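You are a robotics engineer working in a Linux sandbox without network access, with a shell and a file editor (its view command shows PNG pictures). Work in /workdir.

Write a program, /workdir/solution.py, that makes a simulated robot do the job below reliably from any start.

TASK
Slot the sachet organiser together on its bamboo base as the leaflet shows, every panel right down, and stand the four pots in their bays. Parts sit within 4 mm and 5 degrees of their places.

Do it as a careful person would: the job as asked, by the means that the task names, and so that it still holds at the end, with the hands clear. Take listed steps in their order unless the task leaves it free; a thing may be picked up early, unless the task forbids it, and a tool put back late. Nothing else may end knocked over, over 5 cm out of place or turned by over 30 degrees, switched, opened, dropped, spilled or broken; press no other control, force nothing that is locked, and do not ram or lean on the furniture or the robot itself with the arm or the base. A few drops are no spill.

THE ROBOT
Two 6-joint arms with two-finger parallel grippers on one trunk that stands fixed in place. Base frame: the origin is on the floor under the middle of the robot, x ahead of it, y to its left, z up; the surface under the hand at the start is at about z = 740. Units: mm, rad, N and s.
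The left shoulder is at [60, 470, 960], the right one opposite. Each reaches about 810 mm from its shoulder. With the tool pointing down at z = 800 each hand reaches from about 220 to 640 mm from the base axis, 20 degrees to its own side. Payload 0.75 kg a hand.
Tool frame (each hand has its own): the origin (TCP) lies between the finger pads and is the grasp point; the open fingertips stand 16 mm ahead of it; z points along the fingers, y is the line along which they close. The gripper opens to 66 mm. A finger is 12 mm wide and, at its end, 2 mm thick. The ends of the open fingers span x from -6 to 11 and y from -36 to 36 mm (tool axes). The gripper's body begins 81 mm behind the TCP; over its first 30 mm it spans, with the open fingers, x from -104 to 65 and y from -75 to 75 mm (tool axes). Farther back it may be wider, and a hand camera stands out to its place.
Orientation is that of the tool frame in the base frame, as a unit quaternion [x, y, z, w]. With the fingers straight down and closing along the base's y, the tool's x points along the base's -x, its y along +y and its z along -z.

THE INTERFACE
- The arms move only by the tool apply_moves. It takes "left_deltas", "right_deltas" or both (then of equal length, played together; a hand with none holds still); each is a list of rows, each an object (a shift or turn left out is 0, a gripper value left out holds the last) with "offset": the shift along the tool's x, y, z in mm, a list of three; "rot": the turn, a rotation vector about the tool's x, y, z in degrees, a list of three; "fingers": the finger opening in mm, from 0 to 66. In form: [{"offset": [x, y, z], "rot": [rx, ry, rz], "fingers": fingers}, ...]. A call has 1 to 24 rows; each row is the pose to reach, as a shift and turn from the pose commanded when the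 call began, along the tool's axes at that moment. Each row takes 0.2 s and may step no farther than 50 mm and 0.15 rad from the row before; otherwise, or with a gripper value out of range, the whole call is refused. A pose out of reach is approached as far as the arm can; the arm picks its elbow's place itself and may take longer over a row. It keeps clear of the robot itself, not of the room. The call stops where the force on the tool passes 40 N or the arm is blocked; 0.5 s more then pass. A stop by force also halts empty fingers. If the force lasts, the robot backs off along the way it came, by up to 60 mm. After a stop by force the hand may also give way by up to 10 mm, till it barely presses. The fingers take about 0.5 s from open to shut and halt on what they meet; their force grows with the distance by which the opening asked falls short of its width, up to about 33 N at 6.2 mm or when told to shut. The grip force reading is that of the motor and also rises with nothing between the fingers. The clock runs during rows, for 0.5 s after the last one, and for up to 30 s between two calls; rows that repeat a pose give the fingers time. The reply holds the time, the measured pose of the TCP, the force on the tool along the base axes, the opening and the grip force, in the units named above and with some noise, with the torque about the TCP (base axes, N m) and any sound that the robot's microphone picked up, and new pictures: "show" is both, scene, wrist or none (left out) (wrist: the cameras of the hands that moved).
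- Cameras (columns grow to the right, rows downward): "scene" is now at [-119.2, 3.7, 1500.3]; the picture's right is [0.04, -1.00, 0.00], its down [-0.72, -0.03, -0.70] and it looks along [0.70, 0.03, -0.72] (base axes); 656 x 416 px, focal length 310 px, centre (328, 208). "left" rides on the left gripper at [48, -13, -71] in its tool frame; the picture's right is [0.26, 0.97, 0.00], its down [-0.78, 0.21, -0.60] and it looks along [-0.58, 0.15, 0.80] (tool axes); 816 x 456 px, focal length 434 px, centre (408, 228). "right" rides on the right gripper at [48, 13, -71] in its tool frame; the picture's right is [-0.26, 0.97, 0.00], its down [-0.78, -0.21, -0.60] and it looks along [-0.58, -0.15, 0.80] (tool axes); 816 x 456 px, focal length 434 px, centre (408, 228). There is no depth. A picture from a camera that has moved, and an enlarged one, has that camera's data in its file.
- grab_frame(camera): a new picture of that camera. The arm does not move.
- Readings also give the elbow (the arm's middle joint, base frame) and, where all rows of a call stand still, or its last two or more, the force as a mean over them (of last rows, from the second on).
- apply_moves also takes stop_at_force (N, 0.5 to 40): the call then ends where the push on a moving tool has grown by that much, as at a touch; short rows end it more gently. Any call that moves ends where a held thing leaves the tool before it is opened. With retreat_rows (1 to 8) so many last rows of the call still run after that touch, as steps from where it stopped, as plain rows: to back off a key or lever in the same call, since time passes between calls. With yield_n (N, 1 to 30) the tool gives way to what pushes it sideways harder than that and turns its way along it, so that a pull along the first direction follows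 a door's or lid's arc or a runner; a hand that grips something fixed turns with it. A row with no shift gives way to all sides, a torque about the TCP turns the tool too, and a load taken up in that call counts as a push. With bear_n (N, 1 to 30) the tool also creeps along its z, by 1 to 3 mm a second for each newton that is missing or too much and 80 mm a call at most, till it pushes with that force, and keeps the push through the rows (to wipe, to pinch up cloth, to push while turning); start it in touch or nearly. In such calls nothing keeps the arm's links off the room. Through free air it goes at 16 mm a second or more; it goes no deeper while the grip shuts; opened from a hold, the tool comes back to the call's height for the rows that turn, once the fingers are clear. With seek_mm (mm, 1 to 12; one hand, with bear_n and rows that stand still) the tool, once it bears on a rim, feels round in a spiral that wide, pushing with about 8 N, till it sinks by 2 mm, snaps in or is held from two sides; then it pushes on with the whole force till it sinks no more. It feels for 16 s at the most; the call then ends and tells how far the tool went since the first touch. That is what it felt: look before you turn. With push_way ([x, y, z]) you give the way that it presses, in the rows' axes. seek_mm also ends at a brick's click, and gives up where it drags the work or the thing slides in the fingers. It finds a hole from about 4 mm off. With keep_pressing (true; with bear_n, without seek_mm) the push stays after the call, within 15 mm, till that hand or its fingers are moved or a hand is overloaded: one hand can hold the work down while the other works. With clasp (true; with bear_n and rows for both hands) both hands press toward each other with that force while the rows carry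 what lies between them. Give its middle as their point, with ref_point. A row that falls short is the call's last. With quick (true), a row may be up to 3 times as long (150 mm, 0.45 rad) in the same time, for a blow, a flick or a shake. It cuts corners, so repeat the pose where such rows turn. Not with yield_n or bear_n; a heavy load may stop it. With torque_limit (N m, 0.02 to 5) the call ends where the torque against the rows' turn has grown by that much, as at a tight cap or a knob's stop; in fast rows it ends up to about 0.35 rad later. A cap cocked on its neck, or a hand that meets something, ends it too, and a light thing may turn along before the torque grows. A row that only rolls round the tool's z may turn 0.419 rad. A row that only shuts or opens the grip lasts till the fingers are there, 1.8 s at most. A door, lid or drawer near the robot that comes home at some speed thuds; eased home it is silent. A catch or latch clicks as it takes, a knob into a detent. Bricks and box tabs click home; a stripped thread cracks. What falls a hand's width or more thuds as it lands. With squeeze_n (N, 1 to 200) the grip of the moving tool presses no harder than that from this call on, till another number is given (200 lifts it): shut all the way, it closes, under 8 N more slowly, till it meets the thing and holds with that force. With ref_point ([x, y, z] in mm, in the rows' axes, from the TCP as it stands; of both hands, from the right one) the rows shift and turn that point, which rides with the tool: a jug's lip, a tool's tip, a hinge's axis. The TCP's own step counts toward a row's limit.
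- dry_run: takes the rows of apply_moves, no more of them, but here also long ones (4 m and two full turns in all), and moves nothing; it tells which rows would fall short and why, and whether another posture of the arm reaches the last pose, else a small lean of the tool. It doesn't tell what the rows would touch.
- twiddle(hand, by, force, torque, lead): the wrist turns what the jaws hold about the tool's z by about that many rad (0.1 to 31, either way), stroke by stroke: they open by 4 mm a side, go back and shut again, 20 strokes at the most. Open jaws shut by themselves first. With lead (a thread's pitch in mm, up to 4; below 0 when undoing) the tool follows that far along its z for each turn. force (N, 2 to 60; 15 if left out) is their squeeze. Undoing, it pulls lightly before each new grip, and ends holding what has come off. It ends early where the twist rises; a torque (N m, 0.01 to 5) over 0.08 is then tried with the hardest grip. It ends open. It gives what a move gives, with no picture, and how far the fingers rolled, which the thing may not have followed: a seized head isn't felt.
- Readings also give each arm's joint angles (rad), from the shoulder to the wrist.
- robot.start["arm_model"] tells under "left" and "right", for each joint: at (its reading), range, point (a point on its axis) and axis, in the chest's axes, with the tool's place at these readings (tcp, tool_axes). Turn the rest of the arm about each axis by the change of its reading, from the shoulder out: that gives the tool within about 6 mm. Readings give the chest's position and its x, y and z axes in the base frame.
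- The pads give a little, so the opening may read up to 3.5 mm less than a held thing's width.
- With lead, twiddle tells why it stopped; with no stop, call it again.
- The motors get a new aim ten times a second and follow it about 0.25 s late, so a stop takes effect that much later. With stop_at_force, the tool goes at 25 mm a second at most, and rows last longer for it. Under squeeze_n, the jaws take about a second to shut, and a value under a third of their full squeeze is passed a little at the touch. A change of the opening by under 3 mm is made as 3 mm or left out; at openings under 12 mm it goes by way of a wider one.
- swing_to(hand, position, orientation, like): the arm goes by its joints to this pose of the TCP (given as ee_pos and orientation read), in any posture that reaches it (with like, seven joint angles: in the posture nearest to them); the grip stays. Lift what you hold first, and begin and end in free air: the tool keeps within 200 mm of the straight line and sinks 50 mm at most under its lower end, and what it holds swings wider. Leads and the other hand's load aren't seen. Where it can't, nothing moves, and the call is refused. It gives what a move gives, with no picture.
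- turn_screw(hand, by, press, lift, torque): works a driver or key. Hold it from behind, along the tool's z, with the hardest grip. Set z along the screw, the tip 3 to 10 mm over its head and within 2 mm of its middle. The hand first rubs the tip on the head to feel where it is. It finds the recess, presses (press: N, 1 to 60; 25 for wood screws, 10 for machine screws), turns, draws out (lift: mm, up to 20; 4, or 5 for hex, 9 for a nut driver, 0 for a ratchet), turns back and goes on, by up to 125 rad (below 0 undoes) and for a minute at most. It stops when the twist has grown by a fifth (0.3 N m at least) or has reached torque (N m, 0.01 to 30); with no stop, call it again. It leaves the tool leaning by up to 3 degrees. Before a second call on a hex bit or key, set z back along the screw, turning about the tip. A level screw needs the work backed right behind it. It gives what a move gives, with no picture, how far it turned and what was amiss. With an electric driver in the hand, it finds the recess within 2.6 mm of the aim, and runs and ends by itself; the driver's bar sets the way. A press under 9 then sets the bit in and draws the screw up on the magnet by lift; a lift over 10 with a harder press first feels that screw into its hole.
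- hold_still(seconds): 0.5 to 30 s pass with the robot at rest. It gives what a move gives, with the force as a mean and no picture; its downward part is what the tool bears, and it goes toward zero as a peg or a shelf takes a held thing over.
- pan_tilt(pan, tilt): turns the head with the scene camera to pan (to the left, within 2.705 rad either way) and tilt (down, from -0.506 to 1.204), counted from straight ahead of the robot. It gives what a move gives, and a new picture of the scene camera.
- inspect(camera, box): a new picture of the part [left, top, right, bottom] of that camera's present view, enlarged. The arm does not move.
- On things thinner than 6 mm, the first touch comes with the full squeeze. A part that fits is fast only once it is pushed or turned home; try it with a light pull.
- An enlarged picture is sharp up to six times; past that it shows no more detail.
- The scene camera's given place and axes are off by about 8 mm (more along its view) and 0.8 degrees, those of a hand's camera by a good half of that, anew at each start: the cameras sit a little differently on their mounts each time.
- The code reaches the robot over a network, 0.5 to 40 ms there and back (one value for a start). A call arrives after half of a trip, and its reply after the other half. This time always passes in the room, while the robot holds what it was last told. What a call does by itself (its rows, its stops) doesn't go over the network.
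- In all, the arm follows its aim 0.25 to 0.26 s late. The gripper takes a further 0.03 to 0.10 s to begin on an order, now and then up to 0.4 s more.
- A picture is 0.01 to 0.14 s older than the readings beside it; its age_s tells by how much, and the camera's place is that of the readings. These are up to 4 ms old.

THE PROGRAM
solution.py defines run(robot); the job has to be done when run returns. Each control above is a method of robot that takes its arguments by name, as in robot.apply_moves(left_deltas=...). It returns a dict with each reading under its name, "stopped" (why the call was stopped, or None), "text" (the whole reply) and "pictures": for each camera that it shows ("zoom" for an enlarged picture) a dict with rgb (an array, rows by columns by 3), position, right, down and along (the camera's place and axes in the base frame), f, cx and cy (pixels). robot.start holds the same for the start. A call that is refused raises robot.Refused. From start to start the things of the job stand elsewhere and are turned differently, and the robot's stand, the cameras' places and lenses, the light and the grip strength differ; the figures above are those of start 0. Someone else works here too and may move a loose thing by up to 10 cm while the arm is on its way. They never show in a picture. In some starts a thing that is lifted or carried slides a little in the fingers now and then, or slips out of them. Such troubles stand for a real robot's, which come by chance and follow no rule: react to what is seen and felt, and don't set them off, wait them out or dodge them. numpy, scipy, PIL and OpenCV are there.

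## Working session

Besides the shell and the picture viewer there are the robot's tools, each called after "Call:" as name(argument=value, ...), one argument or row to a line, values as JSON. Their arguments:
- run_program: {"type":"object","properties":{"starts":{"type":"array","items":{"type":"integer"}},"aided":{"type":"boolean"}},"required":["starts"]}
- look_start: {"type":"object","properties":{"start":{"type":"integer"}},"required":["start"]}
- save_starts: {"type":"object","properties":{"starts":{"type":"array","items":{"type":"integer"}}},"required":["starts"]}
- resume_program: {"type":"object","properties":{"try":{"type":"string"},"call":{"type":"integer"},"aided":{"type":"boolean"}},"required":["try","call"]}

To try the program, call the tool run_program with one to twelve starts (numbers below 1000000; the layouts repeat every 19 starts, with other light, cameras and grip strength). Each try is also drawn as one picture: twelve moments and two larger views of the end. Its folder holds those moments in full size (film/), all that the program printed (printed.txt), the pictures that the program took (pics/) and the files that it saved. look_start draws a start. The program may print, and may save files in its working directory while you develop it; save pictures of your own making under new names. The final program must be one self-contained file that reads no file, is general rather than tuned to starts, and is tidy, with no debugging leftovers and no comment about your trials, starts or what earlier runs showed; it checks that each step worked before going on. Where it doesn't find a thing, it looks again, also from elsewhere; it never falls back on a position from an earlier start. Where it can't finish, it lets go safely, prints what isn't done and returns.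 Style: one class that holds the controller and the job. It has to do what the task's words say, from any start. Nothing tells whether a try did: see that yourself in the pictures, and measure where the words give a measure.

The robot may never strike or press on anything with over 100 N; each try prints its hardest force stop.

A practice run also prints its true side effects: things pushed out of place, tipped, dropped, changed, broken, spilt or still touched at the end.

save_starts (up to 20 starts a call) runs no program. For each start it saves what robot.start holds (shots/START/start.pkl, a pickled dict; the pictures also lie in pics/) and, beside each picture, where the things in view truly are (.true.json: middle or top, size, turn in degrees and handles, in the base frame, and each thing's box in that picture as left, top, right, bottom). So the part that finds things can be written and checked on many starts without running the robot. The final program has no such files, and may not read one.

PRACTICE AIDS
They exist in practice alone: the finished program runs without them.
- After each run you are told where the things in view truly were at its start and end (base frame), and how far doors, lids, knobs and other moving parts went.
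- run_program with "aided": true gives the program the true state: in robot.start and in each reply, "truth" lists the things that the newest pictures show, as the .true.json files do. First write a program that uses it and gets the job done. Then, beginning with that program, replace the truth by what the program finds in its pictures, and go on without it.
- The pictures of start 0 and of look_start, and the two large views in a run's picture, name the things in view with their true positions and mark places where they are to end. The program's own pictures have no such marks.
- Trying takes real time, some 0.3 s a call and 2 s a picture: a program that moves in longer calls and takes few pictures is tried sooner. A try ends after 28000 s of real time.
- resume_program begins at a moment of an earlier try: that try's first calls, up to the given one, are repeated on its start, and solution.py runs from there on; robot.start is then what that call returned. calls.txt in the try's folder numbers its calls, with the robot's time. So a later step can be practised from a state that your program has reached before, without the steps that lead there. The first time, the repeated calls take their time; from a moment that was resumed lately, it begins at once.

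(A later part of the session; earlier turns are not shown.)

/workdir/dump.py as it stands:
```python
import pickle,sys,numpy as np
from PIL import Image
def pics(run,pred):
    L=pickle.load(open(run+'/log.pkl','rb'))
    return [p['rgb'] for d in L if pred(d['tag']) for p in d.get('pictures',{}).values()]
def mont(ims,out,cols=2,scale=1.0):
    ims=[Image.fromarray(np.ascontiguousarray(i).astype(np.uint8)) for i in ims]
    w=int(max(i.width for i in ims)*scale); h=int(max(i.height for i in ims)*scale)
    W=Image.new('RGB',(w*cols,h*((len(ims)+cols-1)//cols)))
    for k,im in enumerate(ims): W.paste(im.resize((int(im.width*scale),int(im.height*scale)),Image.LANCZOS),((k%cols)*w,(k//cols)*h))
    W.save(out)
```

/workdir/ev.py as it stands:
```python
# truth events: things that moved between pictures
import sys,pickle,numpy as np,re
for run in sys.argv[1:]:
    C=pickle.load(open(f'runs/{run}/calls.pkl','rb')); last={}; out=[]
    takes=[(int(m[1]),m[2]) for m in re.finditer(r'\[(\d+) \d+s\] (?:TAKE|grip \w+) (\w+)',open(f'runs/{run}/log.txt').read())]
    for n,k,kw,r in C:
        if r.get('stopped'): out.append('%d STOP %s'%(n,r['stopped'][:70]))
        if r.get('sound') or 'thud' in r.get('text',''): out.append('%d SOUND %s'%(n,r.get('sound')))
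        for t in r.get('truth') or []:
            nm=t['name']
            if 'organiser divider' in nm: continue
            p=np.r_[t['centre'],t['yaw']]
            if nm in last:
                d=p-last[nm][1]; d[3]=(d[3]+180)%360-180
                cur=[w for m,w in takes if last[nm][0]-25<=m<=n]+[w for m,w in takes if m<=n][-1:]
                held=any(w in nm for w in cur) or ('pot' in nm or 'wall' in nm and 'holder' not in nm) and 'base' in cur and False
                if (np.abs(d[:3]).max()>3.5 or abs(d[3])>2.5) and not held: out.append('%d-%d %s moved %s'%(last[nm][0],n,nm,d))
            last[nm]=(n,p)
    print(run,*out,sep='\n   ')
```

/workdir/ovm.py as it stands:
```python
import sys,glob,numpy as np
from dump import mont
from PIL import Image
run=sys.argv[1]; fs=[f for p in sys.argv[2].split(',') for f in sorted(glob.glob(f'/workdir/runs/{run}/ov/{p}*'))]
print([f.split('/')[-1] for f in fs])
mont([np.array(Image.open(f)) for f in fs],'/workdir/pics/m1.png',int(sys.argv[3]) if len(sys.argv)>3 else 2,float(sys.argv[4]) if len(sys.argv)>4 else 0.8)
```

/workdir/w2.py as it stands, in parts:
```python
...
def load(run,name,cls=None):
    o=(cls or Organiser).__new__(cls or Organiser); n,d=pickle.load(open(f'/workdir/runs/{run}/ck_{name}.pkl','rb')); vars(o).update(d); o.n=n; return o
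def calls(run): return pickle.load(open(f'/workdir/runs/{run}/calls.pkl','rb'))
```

Call:
run_program(
  starts=[8,9,10,11,12,13,14,15,16,17],
  aided=true,
)

```text
start 8: the program ran to its end; ended at 745 s after 516 calls; force stops 0; side effects: none; picture: runs/017_start8/film.png
truly, at the start (base frame, mm): organiser base middle [535.0, 119.0, 749.0], turned -85.0 degrees; organiser divider middle [587.0, 480.0, 800.0], turned -77.0 degrees; organiser divider middle [596.0, 443.0, 800.0], turned -77.0 degrees; organiser divider middle [604.0, 406.0, 800.0], turned -77.0 degrees; organiser divider middle [613.0, 369.0, 800.0], turned -77.0 degrees; organiser divider middle [622.0, 332.0, 800.0], turned -77.0 degrees; notched organiser wall middle [567.0, -106.0, 767.0], turned 7.0 degrees; low organiser wall middle [576.0, -186.0, 778.0], turned 7.0 degrees; tall organiser wall middle [571.0, -146.0, 790.0], turned 7.0 degrees; yellow sugar pot middle [653.0, -319.0, 799.0], turned -26.0 degrees; green tea pot middle [378.0, 150.0, 799.0], turned -50.0 degrees; blue coffee pot middle [410.0, -320.0, 799.0], turned -51.0 degrees; red straw pot middle [370.0, -9.0, 799.0], turned -19.0 degrees; wall holder middle [571.0, -146.0, 748.0], turned -83.0 degrees
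truly, at the end (base frame, mm): organiser base middle [426.0, 82.0, 749.0], turned -89.0 degrees; organiser divider middle [429.0, -42.0, 800.0], turned -89.0 degrees; organiser divider middle [427.0, 20.0, 800.0], turned -89.0 degrees; organiser divider middle [426.0, 82.0, 800.0], turned -89.0 degrees; organiser divider middle [424.0, 144.0, 800.0], turned -89.0 degrees; organiser divider middle [423.0, 206.0, 800.0], turned -89.0 degrees; notched organiser wall middle [364.0, 81.0, 781.0], turned 91.0 degrees; low organiser wall middle [425.0, 83.0, 793.0], turned 91.0 degrees; tall organiser wall middle [488.0, 84.0, 804.0], turned 91.0 degrees; yellow sugar pot middle [453.0, 175.0, 817.0], turned 1.0 degrees; green tea pot middle [457.0, 114.0, 817.0], turned -88.0 degrees; blue coffee pot middle [458.0, 53.0, 817.0], turned 2.0 degrees; red straw pot middle [461.0, -9.0, 817.0], turned 92.0 degrees
FINISHED

start 9: the program ran to its end; ended at 757 s after 532 calls; force stops 0; side effects: none; picture: runs/017_start9/film.png
truly, at the start (base frame, mm): organiser base middle [551.0, 105.0, 749.0], turned -86.0 degrees; organiser divider middle [632.0, 475.0, 800.0], turned -109.0 degrees; organiser divider middle [619.0, 439.0, 800.0], turned -109.0 degrees; organiser divider middle [607.0, 403.0, 800.0], turned -109.0 degrees; organiser divider middle [595.0, 367.0, 800.0], turned -109.0 degrees; organiser divider middle [583.0, 331.0, 800.0], turned -109.0 degrees; notched organiser wall middle [491.0, -116.0, 767.0], turned 11.0 degrees; low organiser wall middle [506.0, -194.0, 778.0], turned 11.0 degrees; tall organiser wall middle [498.0, -155.0, 790.0], turned 11.0 degrees; yellow sugar pot middle [589.0, -305.0, 799.0], turned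 105.0 degrees; green tea pot middle [358.0, 148.0, 799.0], turned 42.0 degrees; blue coffee pot middle [447.0, -334.0, 799.0], turned -25.0 degrees; red straw pot middle [394.0, -7.0, 799.0], turned -108.0 degrees; wall holder middle [498.0, -155.0, 748.0], turned -79.0 degrees
truly, at the end (base frame, mm): organiser base middle [383.0, 89.0, 749.0], turned -92.0 degrees; organiser divider middle [378.0, -35.0, 800.0], turned -92.0 degrees; organiser divider middle [380.0, 27.0, 800.0], turned -92.0 degrees; organiser divider middle [383.0, 89.0, 800.0], turned -92.0 degrees; organiser divider middle [385.0, 151.0, 800.0], turned -92.0 degrees; organiser divider middle [388.0, 213.0, 800.0], turned -92.0 degrees; notched organiser wall middle [321.0, 91.0, 781.0], turned 88.0 degrees; low organiser wall middle [383.0, 89.0, 792.0], turned 88.0 degrees; tall organiser wall middle [445.0, 86.0, 804.0], turned 88.0 degrees; yellow sugar pot middle [417.0, 179.0, 817.0], turned 88.0 degrees; green tea pot middle [416.0, 117.0, 817.0], turned -2.0 degrees; blue coffee pot middle [413.0, 58.0, 817.0], turned 88.0 degrees; red straw pot middle [411.0, -5.0, 817.0], turned -92.0 degrees
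FINISHED

start 10: the program ran to its end; ended at 700 s after 501 calls; force stops 0; side effects: none; picture: runs/017_start10/film.png
truly, at the start (base frame, mm): organiser base middle [476.0, 48.0, 749.0], turned -91.0 degrees; organiser divider middle [553.0, 447.0, 800.0], turned -98.0 degrees; organiser divider middle [548.0, 410.0, 800.0], turned -98.0 degrees; organiser divider middle [543.0, 372.0, 800.0], turned -98.0 degrees; organiser divider middle [538.0, 335.0, 800.0], turned -98.0 degrees; organiser divider middle [532.0, 297.0, 800.0], turned -98.0 degrees; notched organiser wall middle [420.0, -173.0, 767.0], turned -7.0 degrees; low organiser wall middle [411.0, -253.0, 778.0], turned -7.0 degrees; tall organiser wall middle [415.0, -213.0, 790.0], turned -7.0 degrees; yellow sugar pot middle [523.0, -392.0, 799.0], turned 94.0 degrees; green tea pot middle [332.0, 156.0, 799.0], turned 102.0 degrees; blue coffee pot middle [371.0, -411.0, 799.0], turned 129.0 degrees; red straw pot middle [326.0, -59.0, 799.0], turned -35.0 degrees; wall holder middle [415.0, -213.0, 748.0], turned -97.0 degrees; divider holder middle [543.0, 372.0, 749.0], turned -98.0 degrees
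truly, at the end (base frame, mm): organiser base middle [357.0, 70.0, 749.0], turned -102.0 degrees; organiser divider middle [330.0, -52.0, 800.0], turned -102.0 degrees; organiser divider middle [343.0, 9.0, 800.0], turned -102.0 degrees; organiser divider middle [356.0, 70.0, 800.0], turned -102.0 degrees; organiser divider middle [369.0, 130.0, 800.0], turned -102.0 degrees; organiser divider middle [382.0, 191.0, 800.0], turned -102.0 degrees; notched organiser wall middle [295.0, 83.0, 781.0], turned 78.0 degrees; low organiser wall middle [356.0, 69.0, 792.0], turned 78.0 degrees; tall organiser wall middle [417.0, 56.0, 804.0], turned 78.0 degrees; yellow sugar pot middle [407.0, 154.0, 817.0], turned 78.0 degrees; green tea pot middle [394.0, 92.0, 817.0], turned 78.0 degrees; blue coffee pot middle [380.0, 34.0, 817.0], turned 168.0 degrees; red straw pot middle [367.0, -28.0, 817.0], turned -12.0 degrees
FINISHED

start 11: the program ran to its end; ended at 438 s after 275 calls; force stops 0; side effects: sc divider is still touched; picture: runs/017_start11/film.png
truly, at the start (base frame, mm): organiser base middle [489.0, 7.0, 749.0], turned -83.0 degrees; organiser divider middle [373.0, 364.0, 800.0], turned -88.0 degrees; organiser divider middle [375.0, 326.0, 800.0], turned -88.0 degrees; organiser divider middle [376.0, 288.0, 800.0], turned -88.0 degrees; organiser divider middle [377.0, 250.0, 800.0], turned -88.0 degrees; organiser divider middle [379.0, 212.0, 800.0], turned -88.0 degrees; notched organiser wall middle [411.0, -196.0, 767.0], turned -2.0 degrees; low organiser wall middle [409.0, -275.0, 778.0], turned -2.0 degrees; tall organiser wall middle [410.0, -235.0, 790.0], turned -2.0 degrees; yellow sugar pot middle [629.0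, -401.0, 799.0], turned -81.0 degrees; green tea pot middle [320.0, 69.0, 799.0], turned 175.0 degrees; blue coffee pot middle [514.0, -430.0, 799.0], turned -171.0 degrees; red straw pot middle [303.0, -117.0, 799.0], turned 157.0 degrees; wall holder middle [410.0, -235.0, 748.0], turned -92.0 degrees; divider holder middle [376.0, 288.0, 749.0], turned -88.0 degrees; leaflet middle [750.0, 68.0, 873.0], turned -103.0 degrees
truly, at the end (base frame, mm): organiser base middle [342.0, 18.0, 749.0], turned -93.0 degrees; organiser divider middle [339.0, -106.0, 832.0], turned -93.0 degrees; organiser divider middle [339.0, -44.0, 800.0], turned -93.0 degrees; organiser divider middle [343.0, 18.0, 800.0], turned -93.0 degrees; organiser divider middle [346.0, 80.0, 800.0], turned -93.0 degrees; organiser divider middle [349.0, 142.0, 800.0], turned -93.0 degrees; notched organiser wall middle [411.0, -196.0, 767.0], turned -2.0 degrees; low organiser wall middle [409.0, -275.0, 778.0], turned -2.0 degrees; tall organiser wall middle [410.0, -235.0, 790.0], turned -2.0 degrees; yellow sugar pot middle [629.0, -401.0, 799.0], turned -81.0 degrees; green tea pot middle [314.0, 485.0, 799.0], turned -86.0 degrees; blue coffee pot middle [514.0, -430.0, 799.0], turned -171.0 degrees; red straw pot middle [291.0, -394.0, 799.0], turned 108.0 degrees; wall holder middle [410.0, -235.0, 748.0], turned -92.0 degrees; leaflet middle [750.0, 68.0, 873.0], turned -103.0 degrees; divider holder middle [376.0, 288.0, 749.0], turned -88.0 degrees
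Trying again, as the left hand cannot reach [ 369. -113.  852.].
Trying again, as the left hand cannot reach [ 369. -113.  852.].
Trying again, as the left hand cannot reach [ 369. -113.  848.].
EXC Trouble('the left hand cannot reach [ 369. -113.  849.]') after ['p3']

start 12: the program ran to its end; ended at 762 s after 536 calls; force stops 0; side effects: none; picture: runs/017_start12/film.png
truly, at the start (base frame, mm): organiser base middle [528.0, 46.0, 749.0], turned -78.0 degrees; organiser divider middle [541.0, 407.0, 800.0], turned -108.0 degrees; organiser divider middle [529.0, 371.0, 800.0], turned -108.0 degrees; organiser divider middle [517.0, 335.0, 800.0], turned -108.0 degrees; organiser divider middle [505.0, 299.0, 800.0], turned -108.0 degrees; organiser divider middle [493.0, 263.0, 800.0], turned -108.0 degrees; notched organiser wall middle [485.0, -155.0, 767.0], turned 0.0 degrees; low organiser wall middle [485.0, -235.0, 778.0], turned 0.0 degrees; tall organiser wall middle [485.0, -195.0, 790.0], turned 0.0 degrees; yellow sugar pot middle [498.0, -317.0, 799.0], turned 19.0 degrees; green tea pot middle [349.0, 191.0, 799.0], turned -43.0 degrees; blue coffee pot middle [360.0, -318.0, 799.0], turned 158.0 degrees; red straw pot middle [341.0, -1.0, 799.0], turned -110.0 degrees; wall holder middle [485.0, -195.0, 748.0], turned -90.0 degrees; divider holder middle [517.0, 335.0, 749.0], turned -108.0 degrees
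truly, at the end (base frame, mm): organiser base middle [403.0, 64.0, 749.0], turned -105.0 degrees; organiser divider middle [370.0, -56.0, 800.0], turned -105.0 degrees; organiser divider middle [387.0, 4.0, 800.0], turned -105.0 degrees; organiser divider middle [403.0, 64.0, 800.0], turned -105.0 degrees; organiser divider middle [419.0, 124.0, 800.0], turned -105.0 degrees; organiser divider middle [435.0, 184.0, 800.0], turned -105.0 degrees; notched organiser wall middle [343.0, 80.0, 781.0], turned 75.0 degrees; low organiser wall middle [402.0, 64.0, 792.0], turned 75.0 degrees; tall organiser wall middle [463.0, 48.0, 804.0], turned 75.0 degrees; yellow sugar pot middle [458.0, 147.0, 817.0], turned -15.0 degrees; green tea pot middle [442.0, 87.0, 817.0], turned -104.0 degrees; blue coffee pot middle [425.0, 27.0, 817.0], turned -105.0 degrees; red straw pot middle [410.0, -33.0, 817.0], turned -105.0 degrees
FINISHED

start 13: the program ran to its end; ended at 780 s after 532 calls; force stops 0; side effects: none; picture: runs/017_start13/film.png
truly, at the start (base frame, mm): organiser base middle [550.0, 170.0, 749.0], turned -84.0 degrees; organiser divider middle [548.0, 523.0, 800.0], turned -84.0 degrees; organiser divider middle [552.0, 485.0, 800.0], turned -84.0 degrees; organiser divider middle [556.0, 447.0, 800.0], turned -84.0 degrees; organiser divider middle [559.0, 409.0, 800.0], turned -84.0 degrees; organiser divider middle [563.0, 371.0, 800.0], turned -84.0 degrees; notched organiser wall middle [503.0, -78.0, 767.0], turned -6.0 degrees; low organiser wall middle [495.0, -158.0, 778.0], turned -6.0 degrees; tall organiser wall middle [499.0, -118.0, 790.0], turned -6.0 degrees; yellow sugar pot middle [615.0, -284.0, 799.0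], turned -27.0 degrees; green tea pot middle [360.0, 293.0, 799.0], turned 16.0 degrees; blue coffee pot middle [425.0, -260.0, 799.0], turned 121.0 degrees; red straw pot middle [397.0, 125.0, 799.0], turned -123.0 degrees; wall holder middle [499.0, -118.0, 748.0], turned -96.0 degrees; divider holder middle [556.0, 447.0, 749.0], turned -84.0 degrees
truly, at the end (base frame, mm): organiser base middle [373.0, 126.0, 749.0], turned -92.0 degrees; organiser divider middle [368.0, 2.0, 800.0], turned -92.0 degrees; organiser divider middle [371.0, 64.0, 800.0], turned -92.0 degrees; organiser divider middle [373.0, 126.0, 800.0], turned -92.0 degrees; organiser divider middle [376.0, 188.0, 800.0], turned -92.0 degrees; organiser divider middle [378.0, 250.0, 800.0], turned -92.0 degrees; notched organiser wall middle [311.0, 128.0, 781.0], turned 88.0 degrees; low organiser wall middle [373.0, 126.0, 792.0], turned 88.0 degrees; tall organiser wall middle [435.0, 124.0, 804.0], turned 88.0 degrees; yellow sugar pot middle [409.0, 217.0, 817.0], turned -92.0 degrees; green tea pot middle [405.0, 155.0, 817.0], turned -92.0 degrees; blue coffee pot middle [403.0, 95.0, 817.0], turned -92.0 degrees; red straw pot middle [401.0, 32.0, 817.0], turned 179.0 degrees
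Trying again, as the left hand finds no free way.
FINISHED

start 14: the program ran to its end; ended at 626 s after 403 calls; force stops 0; side effects: sc wall back is still touched; picture: runs/017_start14/film.png
truly, at the start (base frame, mm): organiser base middle [455.0, 150.0, 749.0], turned -90.0 degrees; organiser divider middle [440.0, 539.0, 800.0], turned -107.0 degrees; organiser divider middle [429.0, 502.0, 800.0], turned -107.0 degrees; organiser divider middle [418.0, 466.0, 800.0], turned -107.0 degrees; organiser divider middle [408.0, 429.0, 800.0], turned -107.0 degrees; organiser divider middle [397.0, 393.0, 800.0], turned -107.0 degrees; notched organiser wall middle [434.0, -70.0, 767.0], turned 3.0 degrees; low organiser wall middle [438.0, -150.0, 778.0], turned 3.0 degrees; tall organiser wall middle [436.0, -110.0, 790.0], turned 3.0 degrees; yellow sugar pot middle [560.0, -228.0, 799.0], turned 7.0 degrees; green tea pot middle [321.0, 205.0, 799.0], turned -165.0 degrees; blue coffee pot middle [463.0, -267.0, 799.0], turned -179.0 degrees; red straw pot middle [299.0, 60.0, 799.0], turned 52.0 degrees; divider holder middle [418.0, 466.0, 749.0], turned -107.0 degrees; wall holder middle [436.0, -110.0, 748.0], turned -87.0 degrees; leaflet middle [767.0, 173.0, 873.0], turned -97.0 degrees
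truly, at the end (base frame, mm): organiser base middle [325.0, 121.0, 749.0], turned -89.0 degrees; organiser divider middle [326.0, -3.0, 800.0], turned -89.0 degrees; organiser divider middle [325.0, 59.0, 800.0], turned -89.0 degrees; organiser divider middle [324.0, 121.0, 800.0], turned -89.0 degrees; organiser divider middle [323.0, 183.0, 800.0], turned -89.0 degrees; organiser divider middle [323.0, 245.0, 800.0], turned -89.0 degrees; notched organiser wall middle [434.0, -70.0, 767.0], turned 3.0 degrees; low organiser wall middle [438.0, -150.0, 778.0], turned 3.0 degrees; tall organiser wall middle [386.0, 123.0, 804.0], turned 91.0 degrees; yellow sugar pot middle [284.0, 346.0, 799.0], turned 62.0 degrees; green tea pot middle [285.0, 596.0, 799.0], turned -61.0 degrees; blue coffee pot middle [463.0, -267.0, 799.0], turned -179.0 degrees; red straw pot middle [485.0, 637.0, 799.0], turned 111.0 degrees; wall holder middle [436.0, -110.0, 748.0], turned -87.0 degrees; divider holder middle [418.0, 466.0, 749.0], turned -106.0 degrees; leaflet middle [767.0, 173.0, 873.0], turned -97.0 degrees
Trying again, as the base is not seen where it should be.
Trying again, as the base is not seen where it should be.
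Trying again, as the base is not seen where it should be.
EXC Trouble('the base is not seen where it should be') after ['p4']

start 15: the program ran to its end; ended at 632 s after 446 calls; force stops 0; side effects: none; picture: runs/017_start15/film.png
truly, at the start (base frame, mm): organiser base middle [555.0, 50.0, 749.0], turned -90.0 degrees; organiser divider middle [612.0, 404.0, 800.0], turned -107.0 degrees; organiser divider middle [601.0, 367.0, 800.0], turned -107.0 degrees; organiser divider middle [590.0, 331.0, 800.0], turned -107.0 degrees; organiser divider middle [579.0, 295.0, 800.0], turned -107.0 degrees; organiser divider middle [567.0, 258.0, 800.0], turned -107.0 degrees; notched organiser wall middle [521.0, -157.0, 767.0], turned 3.0 degrees; low organiser wall middle [526.0, -236.0, 778.0], turned 3.0 degrees; tall organiser wall middle [524.0, -196.0, 790.0], turned 3.0 degrees; yellow sugar pot middle [642.0, -400.0, 799.0], turned 104.0 degrees; green tea pot middle [409.0, 136.0, 799.0], turned -88.0 degrees; blue coffee pot middle [497.0, -405.0, 799.0], turned 169.0 degrees; red straw pot middle [416.0, 45.0, 799.0], turned 121.0 degrees; wall holder middle [524.0, -196.0, 748.0], turned -87.0 degrees; divider holder middle [590.0, 331.0, 749.0], turned -107.0 degrees
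truly, at the end (base frame, mm): organiser base middle [472.0, 57.0, 749.0], turned -114.0 degrees; organiser divider middle [423.0, -57.0, 800.0], turned -113.0 degrees; organiser divider middle [448.0, 0.0, 800.0], turned -113.0 degrees; organiser divider middle [473.0, 57.0, 800.0], turned -113.0 degrees; organiser divider middle [497.0, 114.0, 800.0], turned -113.0 degrees; organiser divider middle [522.0, 171.0, 800.0], turned -113.0 degrees; notched organiser wall middle [415.0, 82.0, 781.0], turned 66.0 degrees; low organiser wall middle [473.0, 57.0, 792.0], turned 67.0 degrees; tall organiser wall middle [529.0, 33.0, 804.0], turned 66.0 degrees; yellow sugar pot middle [438.0, 422.0, 799.0], turned 172.0 degrees; green tea pot middle [390.0, 301.0, 799.0], turned -27.0 degrees; blue coffee pot middle [489.0, 18.0, 817.0], turned 157.0 degrees; red straw pot middle [399.0, -358.0, 799.0], turned 108.0 degrees
Trying again, as no hand can take the green pot to its place.
Trying again, as no hand can take the green pot to its place.
Trying again, as no hand can take the green pot to its place.
EXC Trouble('no hand can take the green pot to its place') after ['blue']

start 16: the program ran to its end; ended at 437 s after 279 calls; force stops 0; side effects: none; picture: runs/017_start16/film.png
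truly, at the start (base frame, mm): organiser base middle [487.0, 125.0, 749.0], turned -99.0 degrees; organiser divider middle [459.0, 510.0, 800.0], turned -88.0 degrees; organiser divider middle [460.0, 472.0, 800.0], turned -88.0 degrees; organiser divider middle [462.0, 434.0, 800.0], turned -88.0 degrees; organiser divider middle [463.0, 396.0, 800.0], turned -88.0 degrees; organiser divider middle [464.0, 358.0, 800.0], turned -88.0 degrees; notched organiser wall middle [491.0, -96.0, 767.0], turned -4.0 degrees; low organiser wall middle [486.0, -176.0, 778.0], turned -4.0 degrees; tall organiser wall middle [489.0, -136.0, 790.0], turned -4.0 degrees; yellow sugar pot middle [460.0, -300.0, 799.0], turned 114.0 degrees; green tea pot middle [319.0, 274.0, 799.0], turned 127.0 degrees; blue coffee pot middle [327.0, -292.0, 799.0], turned -8.0 degrees; red straw pot middle [304.0, 121.0, 799.0], turned -49.0 degrees; divider holder middle [462.0, 434.0, 749.0], turned -88.0 degrees; wall holder middle [489.0, -136.0, 748.0], turned -94.0 degrees; leaflet middle [750.0, 173.0, 873.0], turned -83.0 degrees
truly, at the end (base frame, mm): organiser base middle [328.0, 106.0, 749.0], turned -90.0 degrees; organiser divider middle [327.0, -18.0, 800.0], turned -90.0 degrees; organiser divider middle [327.0, 44.0, 800.0], turned -90.0 degrees; organiser divider middle [327.0, 106.0, 800.0], turned -90.0 degrees; organiser divider middle [328.0, 168.0, 800.0], turned -90.0 degrees; organiser divider middle [327.0, 230.0, 800.0], turned -90.0 degrees; notched organiser wall middle [491.0, -96.0, 767.0], turned -4.0 degrees; low organiser wall middle [486.0, -176.0, 778.0], turned -4.0 degrees; tall organiser wall middle [487.0, -136.0, 796.0], turned -4.0 degrees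; yellow sugar pot middle [360.0, 622.0, 799.0], turned -152.0 degrees; green tea pot middle [291.0, 363.0, 799.0], turned 155.0 degrees; blue coffee pot middle [327.0, -292.0, 799.0], turned -8.0 degrees; red straw pot middle [292.0, 503.0, 799.0], turned 9.0 degrees; wall holder middle [489.0, -136.0, 748.0], turned -94.0 degrees; divider holder middle [462.0, 434.0, 749.0], turned -88.0 degrees; leaflet middle [750.0, 173.0, 873.0], turned -83.0 degrees
Trying again, as the right arm was stopped: stopped in row 9 (right hand): the held thing left the tool; the commanded pose is now the measured one.
EXC Trouble('the tall wall has slipped out of the fingers') after ['p4']

start 17: the program ran to its end; ended at 324 s after 202 calls; force stops 0; side effects: none; picture: runs/017_start17/film.png
truly, at the start (base frame, mm): organiser base middle [530.0, 102.0, 749.0], turned -85.0 degrees; organiser divider middle [497.0, 476.0, 800.0], turned -107.0 degrees; organiser divider middle [486.0, 440.0, 800.0], turned -107.0 degrees; organiser divider middle [474.0, 404.0, 800.0], turned -107.0 degrees; organiser divider middle [463.0, 367.0, 800.0], turned -107.0 degrees; organiser divider middle [452.0, 331.0, 800.0], turned -107.0 degrees; notched organiser wall middle [485.0, -105.0, 767.0], turned 0.0 degrees; low organiser wall middle [485.0, -185.0, 778.0], turned 0.0 degrees; tall organiser wall middle [485.0, -145.0, 790.0], turned 0.0 degrees; yellow sugar pot middle [621.0, -279.0, 799.0], turned -42.0 degrees; green tea pot middle [351.0, 121.0, 799.0], turned -70.0 degrees; blue coffee pot middle [405.0, -362.0, 799.0], turned -116.0 degrees; red straw pot middle [383.0, -19.0, 799.0], turned 100.0 degrees; divider holder middle [474.0,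 404.0, 749.0], turned -107.0 degrees; wall holder middle [485.0, -145.0, 748.0], turned -90.0 degrees
truly, at the end (base frame, mm): organiser base middle [379.0, 92.0, 749.0], turned -92.0 degrees; organiser divider middle [497.0, 476.0, 800.0], turned -107.0 degrees; organiser divider middle [486.0, 440.0, 800.0], turned -107.0 degrees; organiser divider middle [375.0, 127.0, 781.0], turned 77.0 degrees; organiser divider middle [381.0, 156.0, 800.0], turned -92.0 degrees; organiser divider middle [383.0, 216.0, 800.0], turned -92.0 degrees; notched organiser wall middle [485.0, -105.0, 767.0], turned 0.0 degrees; low organiser wall middle [485.0, -185.0, 778.0], turned 0.0 degrees; tall organiser wall middle [485.0, -145.0, 790.0], turned 0.0 degrees; yellow sugar pot middle [464.0, 615.0, 799.0], turned 20.0 degrees; green tea pot middle [335.0, 515.0, 799.0], turned 9.0 degrees; blue coffee pot middle [405.0, -362.0, 799.0], turned -116.0 degrees; red straw pot middle [475.0, -285.0, 799.0], turned 114.0 degrees; wall holder middle [485.0, -145.0, 748.0], turned -90.0 degrees; divider holder middle [474.0, 404.0, 749.0], turned -107.0 degrees; leaflet middle [810.0, 1.0, 873.0], turned -79.0 degrees
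Trying again, as the left arm was stopped: stopped in row 24 (left hand): the held thing left the tool; the commanded pose is now the measured one.
EXC Trouble('the divider has slipped out of the fingers') after ['p1']
```

```bash
cd /workdir; python3 ev.py 017_start{8,9,10,11,12,13,14,15,16,17}; python3 - <<'E'
import pickle,re,numpy as np,glob
for run,h,nm,N in (('017_start16','right','tall org',7),('017_start17','left','organiser divider',8)):
  C=pickle.load(open(f'runs/{run}/calls.pkl','rb'))
  for n,k,kw,r in C[-N:]:
    print(n,k,len(kw.get(h+'_deltas',[])),r.get('time_s'),r.get(h+'_ee_pos'),r.get(h+'_finger_gap'),r.get(h+'_grasp_force'),[(t['centre'],t['yaw'],t.get('tilt')) for t in r.get('truth',[]) if nm in t['name']][2 if h=='left' else 0:][:1],[l for l in r['text'].split('\n') if 'sound' in l or 'hear' in l])
  print([t for t in C[-1][3]['truth'] if nm in t['name']][2 if h=='left' else 0])
E
ls runs/017_start17/film; tail -5 runs/017_start17/log.txt | cut -c1-200
```

```text
017_start8
017_start9
017_start10
017_start11
017_start12
017_start13
017_start14
017_start15
017_start16
   277 STOP stopped in row 9 (right hand): the held thing left the tool; the comma
017_start17
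   201 STOP stopped in row 24 (left hand): the held thing left the tool; the comma
273 inspect 0 None None None None [([489.0, -136.0, 790.0], -4.0, 0)] []
274 apply_moves 3 427.0 [463.7, -130.2, 863.5] 20.2 0.1 [([489.0, -136.0, 790.0], -4.0, 0)] []
275 apply_moves 9 429.3 [463.5, -129.1, 826.1] 20.2 0.2 [([489.0, -136.0, 790.0], -4.0, 0)] []
276 apply_moves 4 430.6 [463.4, -129.2, 826.0] 3.1 33.2 [([489.0, -135.0, 790.0], -4.0, 0)] []
277 apply_moves 9 433.6 [463.6, -129.6, 867.2] 0.0 24.1 [([487.0, -136.0, 796.0], -4.0, 2)] []
278 swing_to 0 434.3 [463.6, -130.4, 867.3] 0.0 23.7 [([487.0, -136.0, 796.0], -4.0, 2)] []
279 apply_moves 0 436.7 [463.8, -130.0, 867.7] 0.0 24.0 [([487.0, -136.0, 796.0], -4.0, 2)] []
{'name': 'tall organiser wall', 'centre': [487.0, -136.0, 796.0], 'size': [276.0, 4.0, 92.0], 'yaw': -4.0, 'tilt': 2, 'foot_top_z': [744.0, 848.0]}
195 apply_moves 5 311.3 [505.2, 395.8, 867.3] 20.4 0.0 [([474.0, 404.0, 800.0], -107.0, 0)] []
196 inspect 0 None None None None [([474.0, 404.0, 800.0], -107.0, 0)] []
197 inspect 0 None None None None [([474.0, 404.0, 800.0], -107.0, 0)] []
198 apply_moves 9 313.8 [503.2, 394.7, 830.4] 20.4 0.1 [([474.0, 404.0, 800.0], -107.0, 0)] []
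199 apply_moves 4 315.1 [504.0, 394.4, 831.6] 3.1 22.5 [([474.0, 403.0, 800.0], -107.0, 0)] []
200 apply_moves 9 317.5 [504.8, 394.4, 871.4] 3.1 22.8 [([475.0, 404.0, 840.0], -107.0, 1)] []
201 apply_moves 24 323.3 [415.4, 82.9, 900.7] 0.0 16.5 [([375.0, 127.0, 781.0], 77.0, 144)] []
202 swing_to 0 324.0 [415.1, 83.1, 900.7] 0.0 16.9 [([375.0, 127.0, 781.0], 77.0, 144)] []
{'name': 'organiser divider', 'centre': [375.0, 127.0, 781.0], 'size': [4.0, 152.0, 111.0], 'yaw': 77.0, 'tilt': 144, 'foot_top_z': [712.0, 850.0]}
00_0s.png
01_11s.png
02_13s.png
03_30s.png
04_57s.png
05_84s.png
06_102s.png
07_135s.png
08_172s.png
09_222s.png
10_264s.png
11_324s.png
  File "solution.py", line 1356, in take_stock
    raise Trouble(f"the {hand.held.name} has slipped out of the fingers")
<run_path>.Trouble: the divider has slipped out of the fingers

[202 324s] checkpoint end
```

View /workdir/runs/017_start17/film.png

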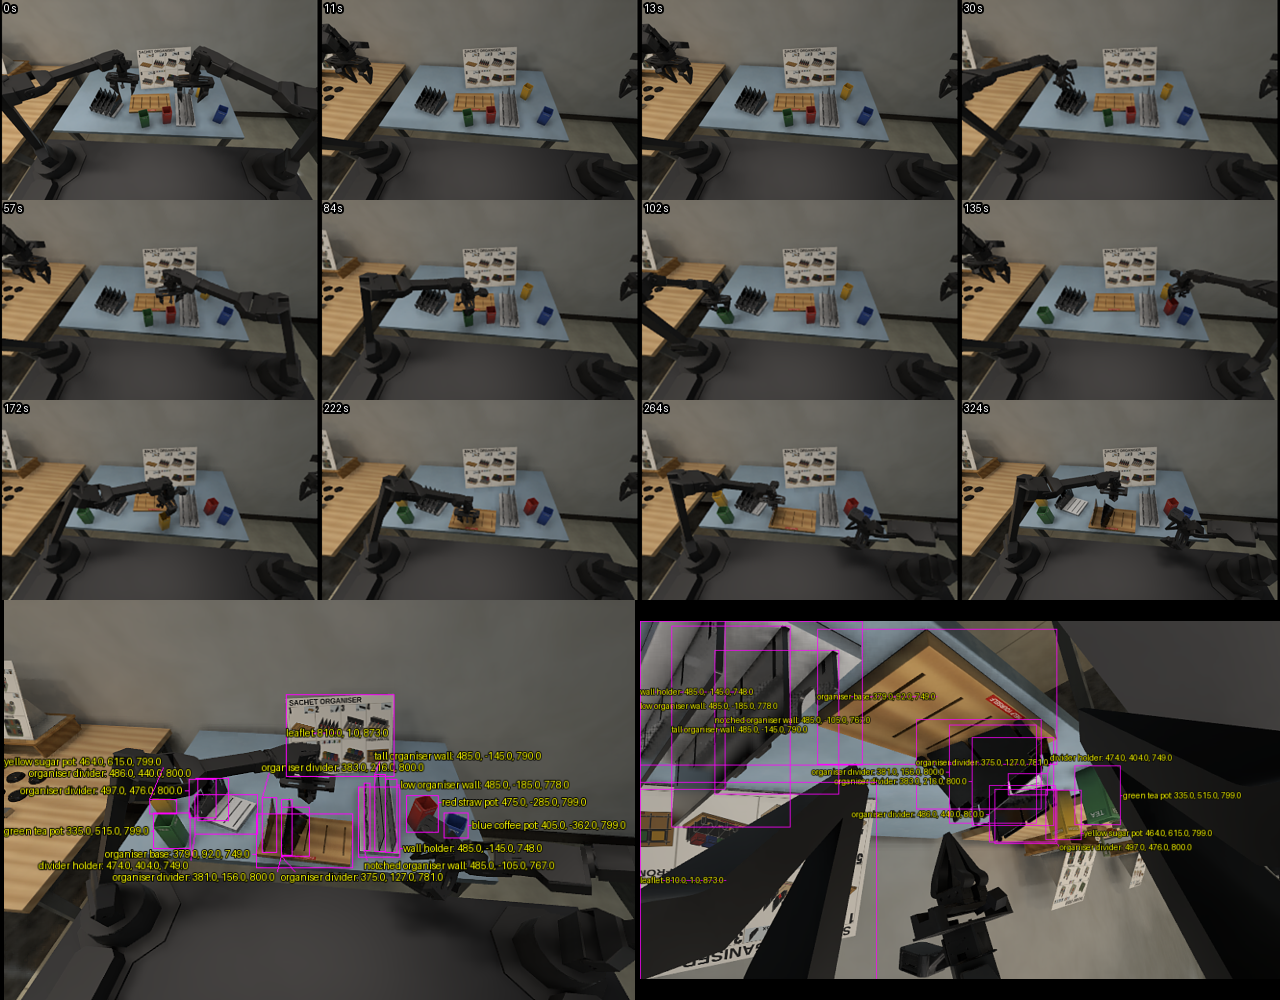

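```bash
cd /workdir; grep -A14 'checkpoint p4' runs/017_start14/log.txt | cut -c1-200; grep -B6 TROUBLE runs/017_start13/log.txt | cut -c1-160; grep -A12 'checkpoint p3' runs/017_start11/log.txt | cut -c1-200; python3 - <<'E'
import pickle,re,numpy as np,glob
for f in sorted(glob.glob('runs/017*/log.txt')):
    out=[]
    for l in open(f):
        m=re.match(r'\[(\d+) \d+s\] look\S* base \[.*?\] (.{6}) \[(.*?)\]',l)
        if m:
            v=np.array(m[3].split(),float)
            if np.abs(v[[0,2]]).max()>3.2 or np.abs(v[4])>18: out.append('%s %s %s'%(m[1],m[2],v[[0,2,4]]))
    print(f,*out,sep='; ')
E
```

```text
[276 438s] checkpoint p4
[277 444s] TAKE tall wall right tilt 35 x -14 cost 6.3
[281 449s] look wall h [-0.1 -1.1  0.   0.   0.   0.4] r 0.9/1.3 | 0.76/165 0.92/131 min 0.76
[283 452s] grip right tall wall 3.2 33.0
[289 464s] look base [-0.2 -0.1  0.   0.   0.  -0.4] tall w [ 1.  -0.1  0.8  0.6 -1.3 -1.8] l 2.0/2.4 r 1.7/4.9 | 0.58/349 0.81/532 min 0.47
[289 464s]   sight tall wall 107.8 [  1.1   0.2 107.6  -5.1   0.7  -2.7] [[-8.5, -12.9, -2.5]]
[294 471s]   settle 4 [-0.4  0.1 -0.8 -0.4 -0.3 -0.9]
[298 474s] look base [ 0.  -0.1  0.   0.   0.   0.3] tall w [ 0.8 -0.3 -0.4 -0.9  0.7  2.2] l 0.4/0.8 r 0.8/1.5 | 0.55/388 0.73/533 min 0.35
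[298 474s]   sight tall wall 78.0 [-1.1  0.  77.2  0.8  3.5  0.1] [[-3.4, -5.9, -0.6]]
[299 477s]   settle 0 [-0.8 -0.1 -2.7 -0.8  0.2 -1.6]
[303 479s] look base [ 0.  -0.1  0.   0.   0.   0.7] tall w [-0.1 -0.2 -0.3 -0.4  0.7  0.7] l 1.2/2.2 r 0.8/2.0 | 0.50/431 0.74/426 min 0.50
[303 479s]   sight tall wall 35.2 [-0.8 -0.8 34.5  0.5  2.7 -1. ] [[1.3, 2.2, 2.1]]
[307 482s] look-WIDE base [0. 0. 0. 0. 0. 0.] tall w [0. 0. 0. 0. 0. 0.] l 0.0/0.0 r 0.0/0.0 | 0.48/401 0.67/311 min 0.48
[307 482s] TROUBLE Trouble('the base is not seen where it should be')
[307 482s] checkpoint trouble1
[415 617s] look base [ 0.1 -0.   0.   0.   0.   0. ] blue p [-0.5 -0.  -0.6 -0.4  7.5  0.5] l 0.2/0.4 r 2.0/4.7 | 0.79/217 0.88/165 min 0.52
[415 617s]   sight blue pot -0.5 [ 2.4 -0.5 -0.6 -0.9 -2.2  4.7] []
[415 617s] checkpoint blue
[416 622s] TAKE red pot left tilt 10 x 0 cost 2.9
[420 627s] look red po [ 0.3 -0.6  0.   0.   0.  -1. ] l 1.0/2.1 | 0.99/235 min 0.99
[422 631s] grip left red pot 54.1 33.1
[423 633s] TROUBLE Trouble('the left hand finds no free way')
[208 315s] checkpoint p3
[208 315s] TAKE divider left tilt 45 x 39 cost 9.4
[212 322s] look divide [ 0.3 -0.1  0.   0.   0.  -0.7] l 0.5/0.2 | 0.96/165 0.68/167 min 0.68
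[217 329s] grip left divider 3.1 28.0
[223 341s] look base [-0.   0.   0.   0.   0.  -0.3] divide [-0.8 -0.2  0.8 -2.   6.8  2.2] l 1.5/2.8 r 0.9/2.6 | 0.97/441 0.89/272 min 0.71
[223 341s]   sight divider 41.5 [-1.1 -1.6 34.5 -5.2 52.7  5.6] [[-3.5, 12.4, 0.5]]
[223 341s] TROUBLE Trouble('the left hand cannot reach [ 369. -113.  852.]')
[223 341s] checkpoint trouble1
[228 358s] look base [-0.2 -0.1  0.   0.   0.   0.5] | 0.83/510 0.88/88 min 0.71
[229 358s] look divide [0.2 0.1 0.  0.  0.  0.8] | 1.00/269 min 1.00
[230 358s] look wall h [-0.  -0.1  0.   0.   0.   0.1] | 0.93/109 0.97/105 min 0.92
[231 358s] look yellow [-1.8  1.4  0.   0.   0.  -4.4] | 0.87/127 min 0.87
[232 358s] look green  [-0.9  0.9  0.   0.   0.   0.1] | 0.80/153 min 0.80
runs/017_start10/log.txt; 120 divide [  3.8  -3.4 -33.1]; 144 divide [  14.   -15.8 -113.1]; 297 low wa [-1.6 -5.2 22.1]; 334 notche [-1.3 -4.4 29. ]
runs/017_start11/log.txt; 139 divide [  2.2  -2.  -25.7]; 192 divide [  3.5  -3.2 -31.2]
runs/017_start12/log.txt
runs/017_start13/log.txt; 201 divide [  3.8  -2.4 -31.4]; 285 tall w [-3.9 -5.5 37.4]
runs/017_start14/log.txt
runs/017_start15/log.txt; 154 divide [  4.6  -4.  -40.2]; 178 divide [  9.1 -17.9 -61.3]
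runs/017_start16/log.txt; 173 divide [  2.4  -2.1 -22.2]
runs/017_start17/log.txt
runs/017_start8/log.txt; 150 divide [  4.1  -4.2 -38.2]; 358 notche [-1.1 -3.7 30. ]; 391 blue p [-2.6 -3.7  9.2]; 427 red po [ 0.7 -6.2 -2.5]
runs/017_start9/log.txt; 185 divide [  1.3  -4.9 -50.1]; 191 divide [-1.1 -4.5  8.6]; 217 divide [ 0.6 -1.6 22. ]; 235 divide [  2.  -12.4  -2. ]; 365 notche [-1.3 -3.5 32.8]
```

```bash
cd /workdir; python3 ovm.py 017_start14 0303 3 0.75; grep -h 'look.* base' runs/017_start*/log.txt runs/016*/log.txt | sed 's/.*| //' | awk '{split($1,a,"/"); split($2,b,"/"); print a[1], b[1]}' > /tmp/sh.txt; sort -n /tmp/sh.txt | awk '{print $1}' | awk '{a[NR]=$1} END{for(i=1;i<=12;i++) printf a[i]" "; print a[int(NR*.05)], a[int(NR*.2)], a[int(NR*.5)],NR}';  sort -n -k2 /tmp/sh.txt | awk '{print $2}' | awk '{a[NR]=$1} END{for(i=1;i<=12;i++) printf a[i]" "; print a[int(NR*.05)], a[int(NR*.2)], a[int(NR*.5)],NR}'
```

```text
['0303_077_look_left.jpg', '0303_077_look_right.jpg', '0303_077_look_scene.jpg']
0.06 0.46 0.47 0.48 0.48 0.50 0.52 0.53 0.54 0.55 0.55 0.56 0.65 0.77 0.86 696
min min min min min min min min min min min min min 0.74 0.83 696
```

View /workdir/pics/m1.png

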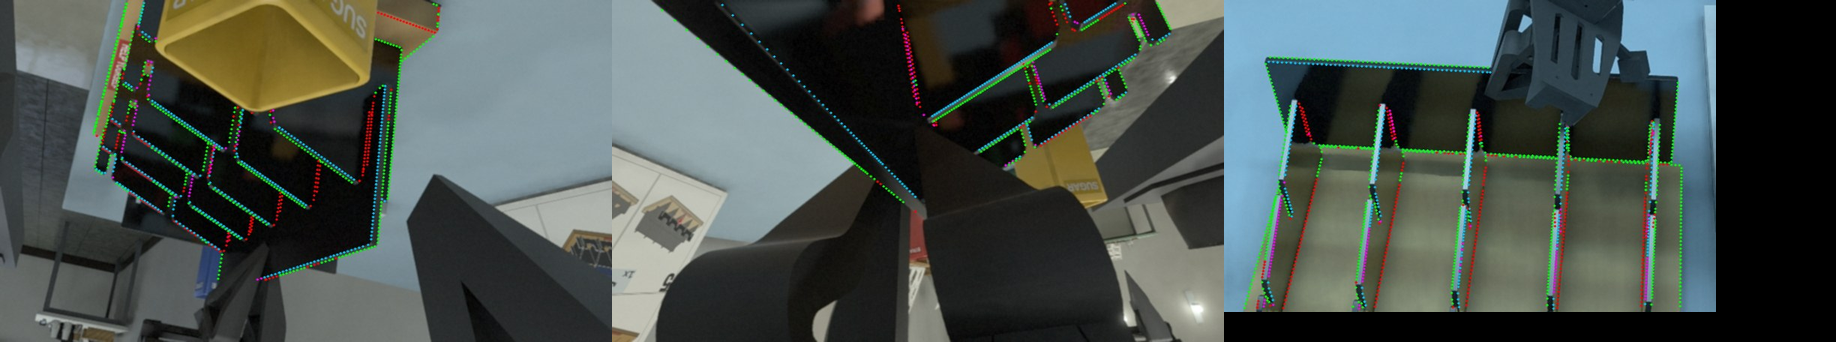

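```bash
cd /workdir; ls; wc -l src/*
```

```text
__pycache__
an1.py
cal.pkl
cfg.json
dev.py
devrun.py
dump.py
ev.py
kin.py
lay.py
lib0.py
mk.py
mont.py
ovm.py
pics
plot.py
rect.py
runs
shots
solution.py
src
start0
t1.py
t10.py
t11.py
t12.py
t13.py
t14.py
t15.py
t16.py
t17.py
t18.py
t19.py
t2.py
t20.py
t21.py
t22.py
t23.py
t24.py
t25.py
t26.py
t27.py
t28.py
t3.py
t4.py
t5.py
t6.out
t6.py
t7.py
t8.py
t9.py
tab.py
w0.py
w1.py
w2.py
x1.py
x2.py
x3.py
   77 src/a_head.py
   81 src/b_geom.py
  160 src/c_shapes.py
  206 src/d_fit.py
  178 src/e_arm.py
  200 src/f_look.py
   72 src/g_path.py
  123 src/h_plan.py
  217 src/i_move.py
   66 src/j_job.py
 1380 total
```

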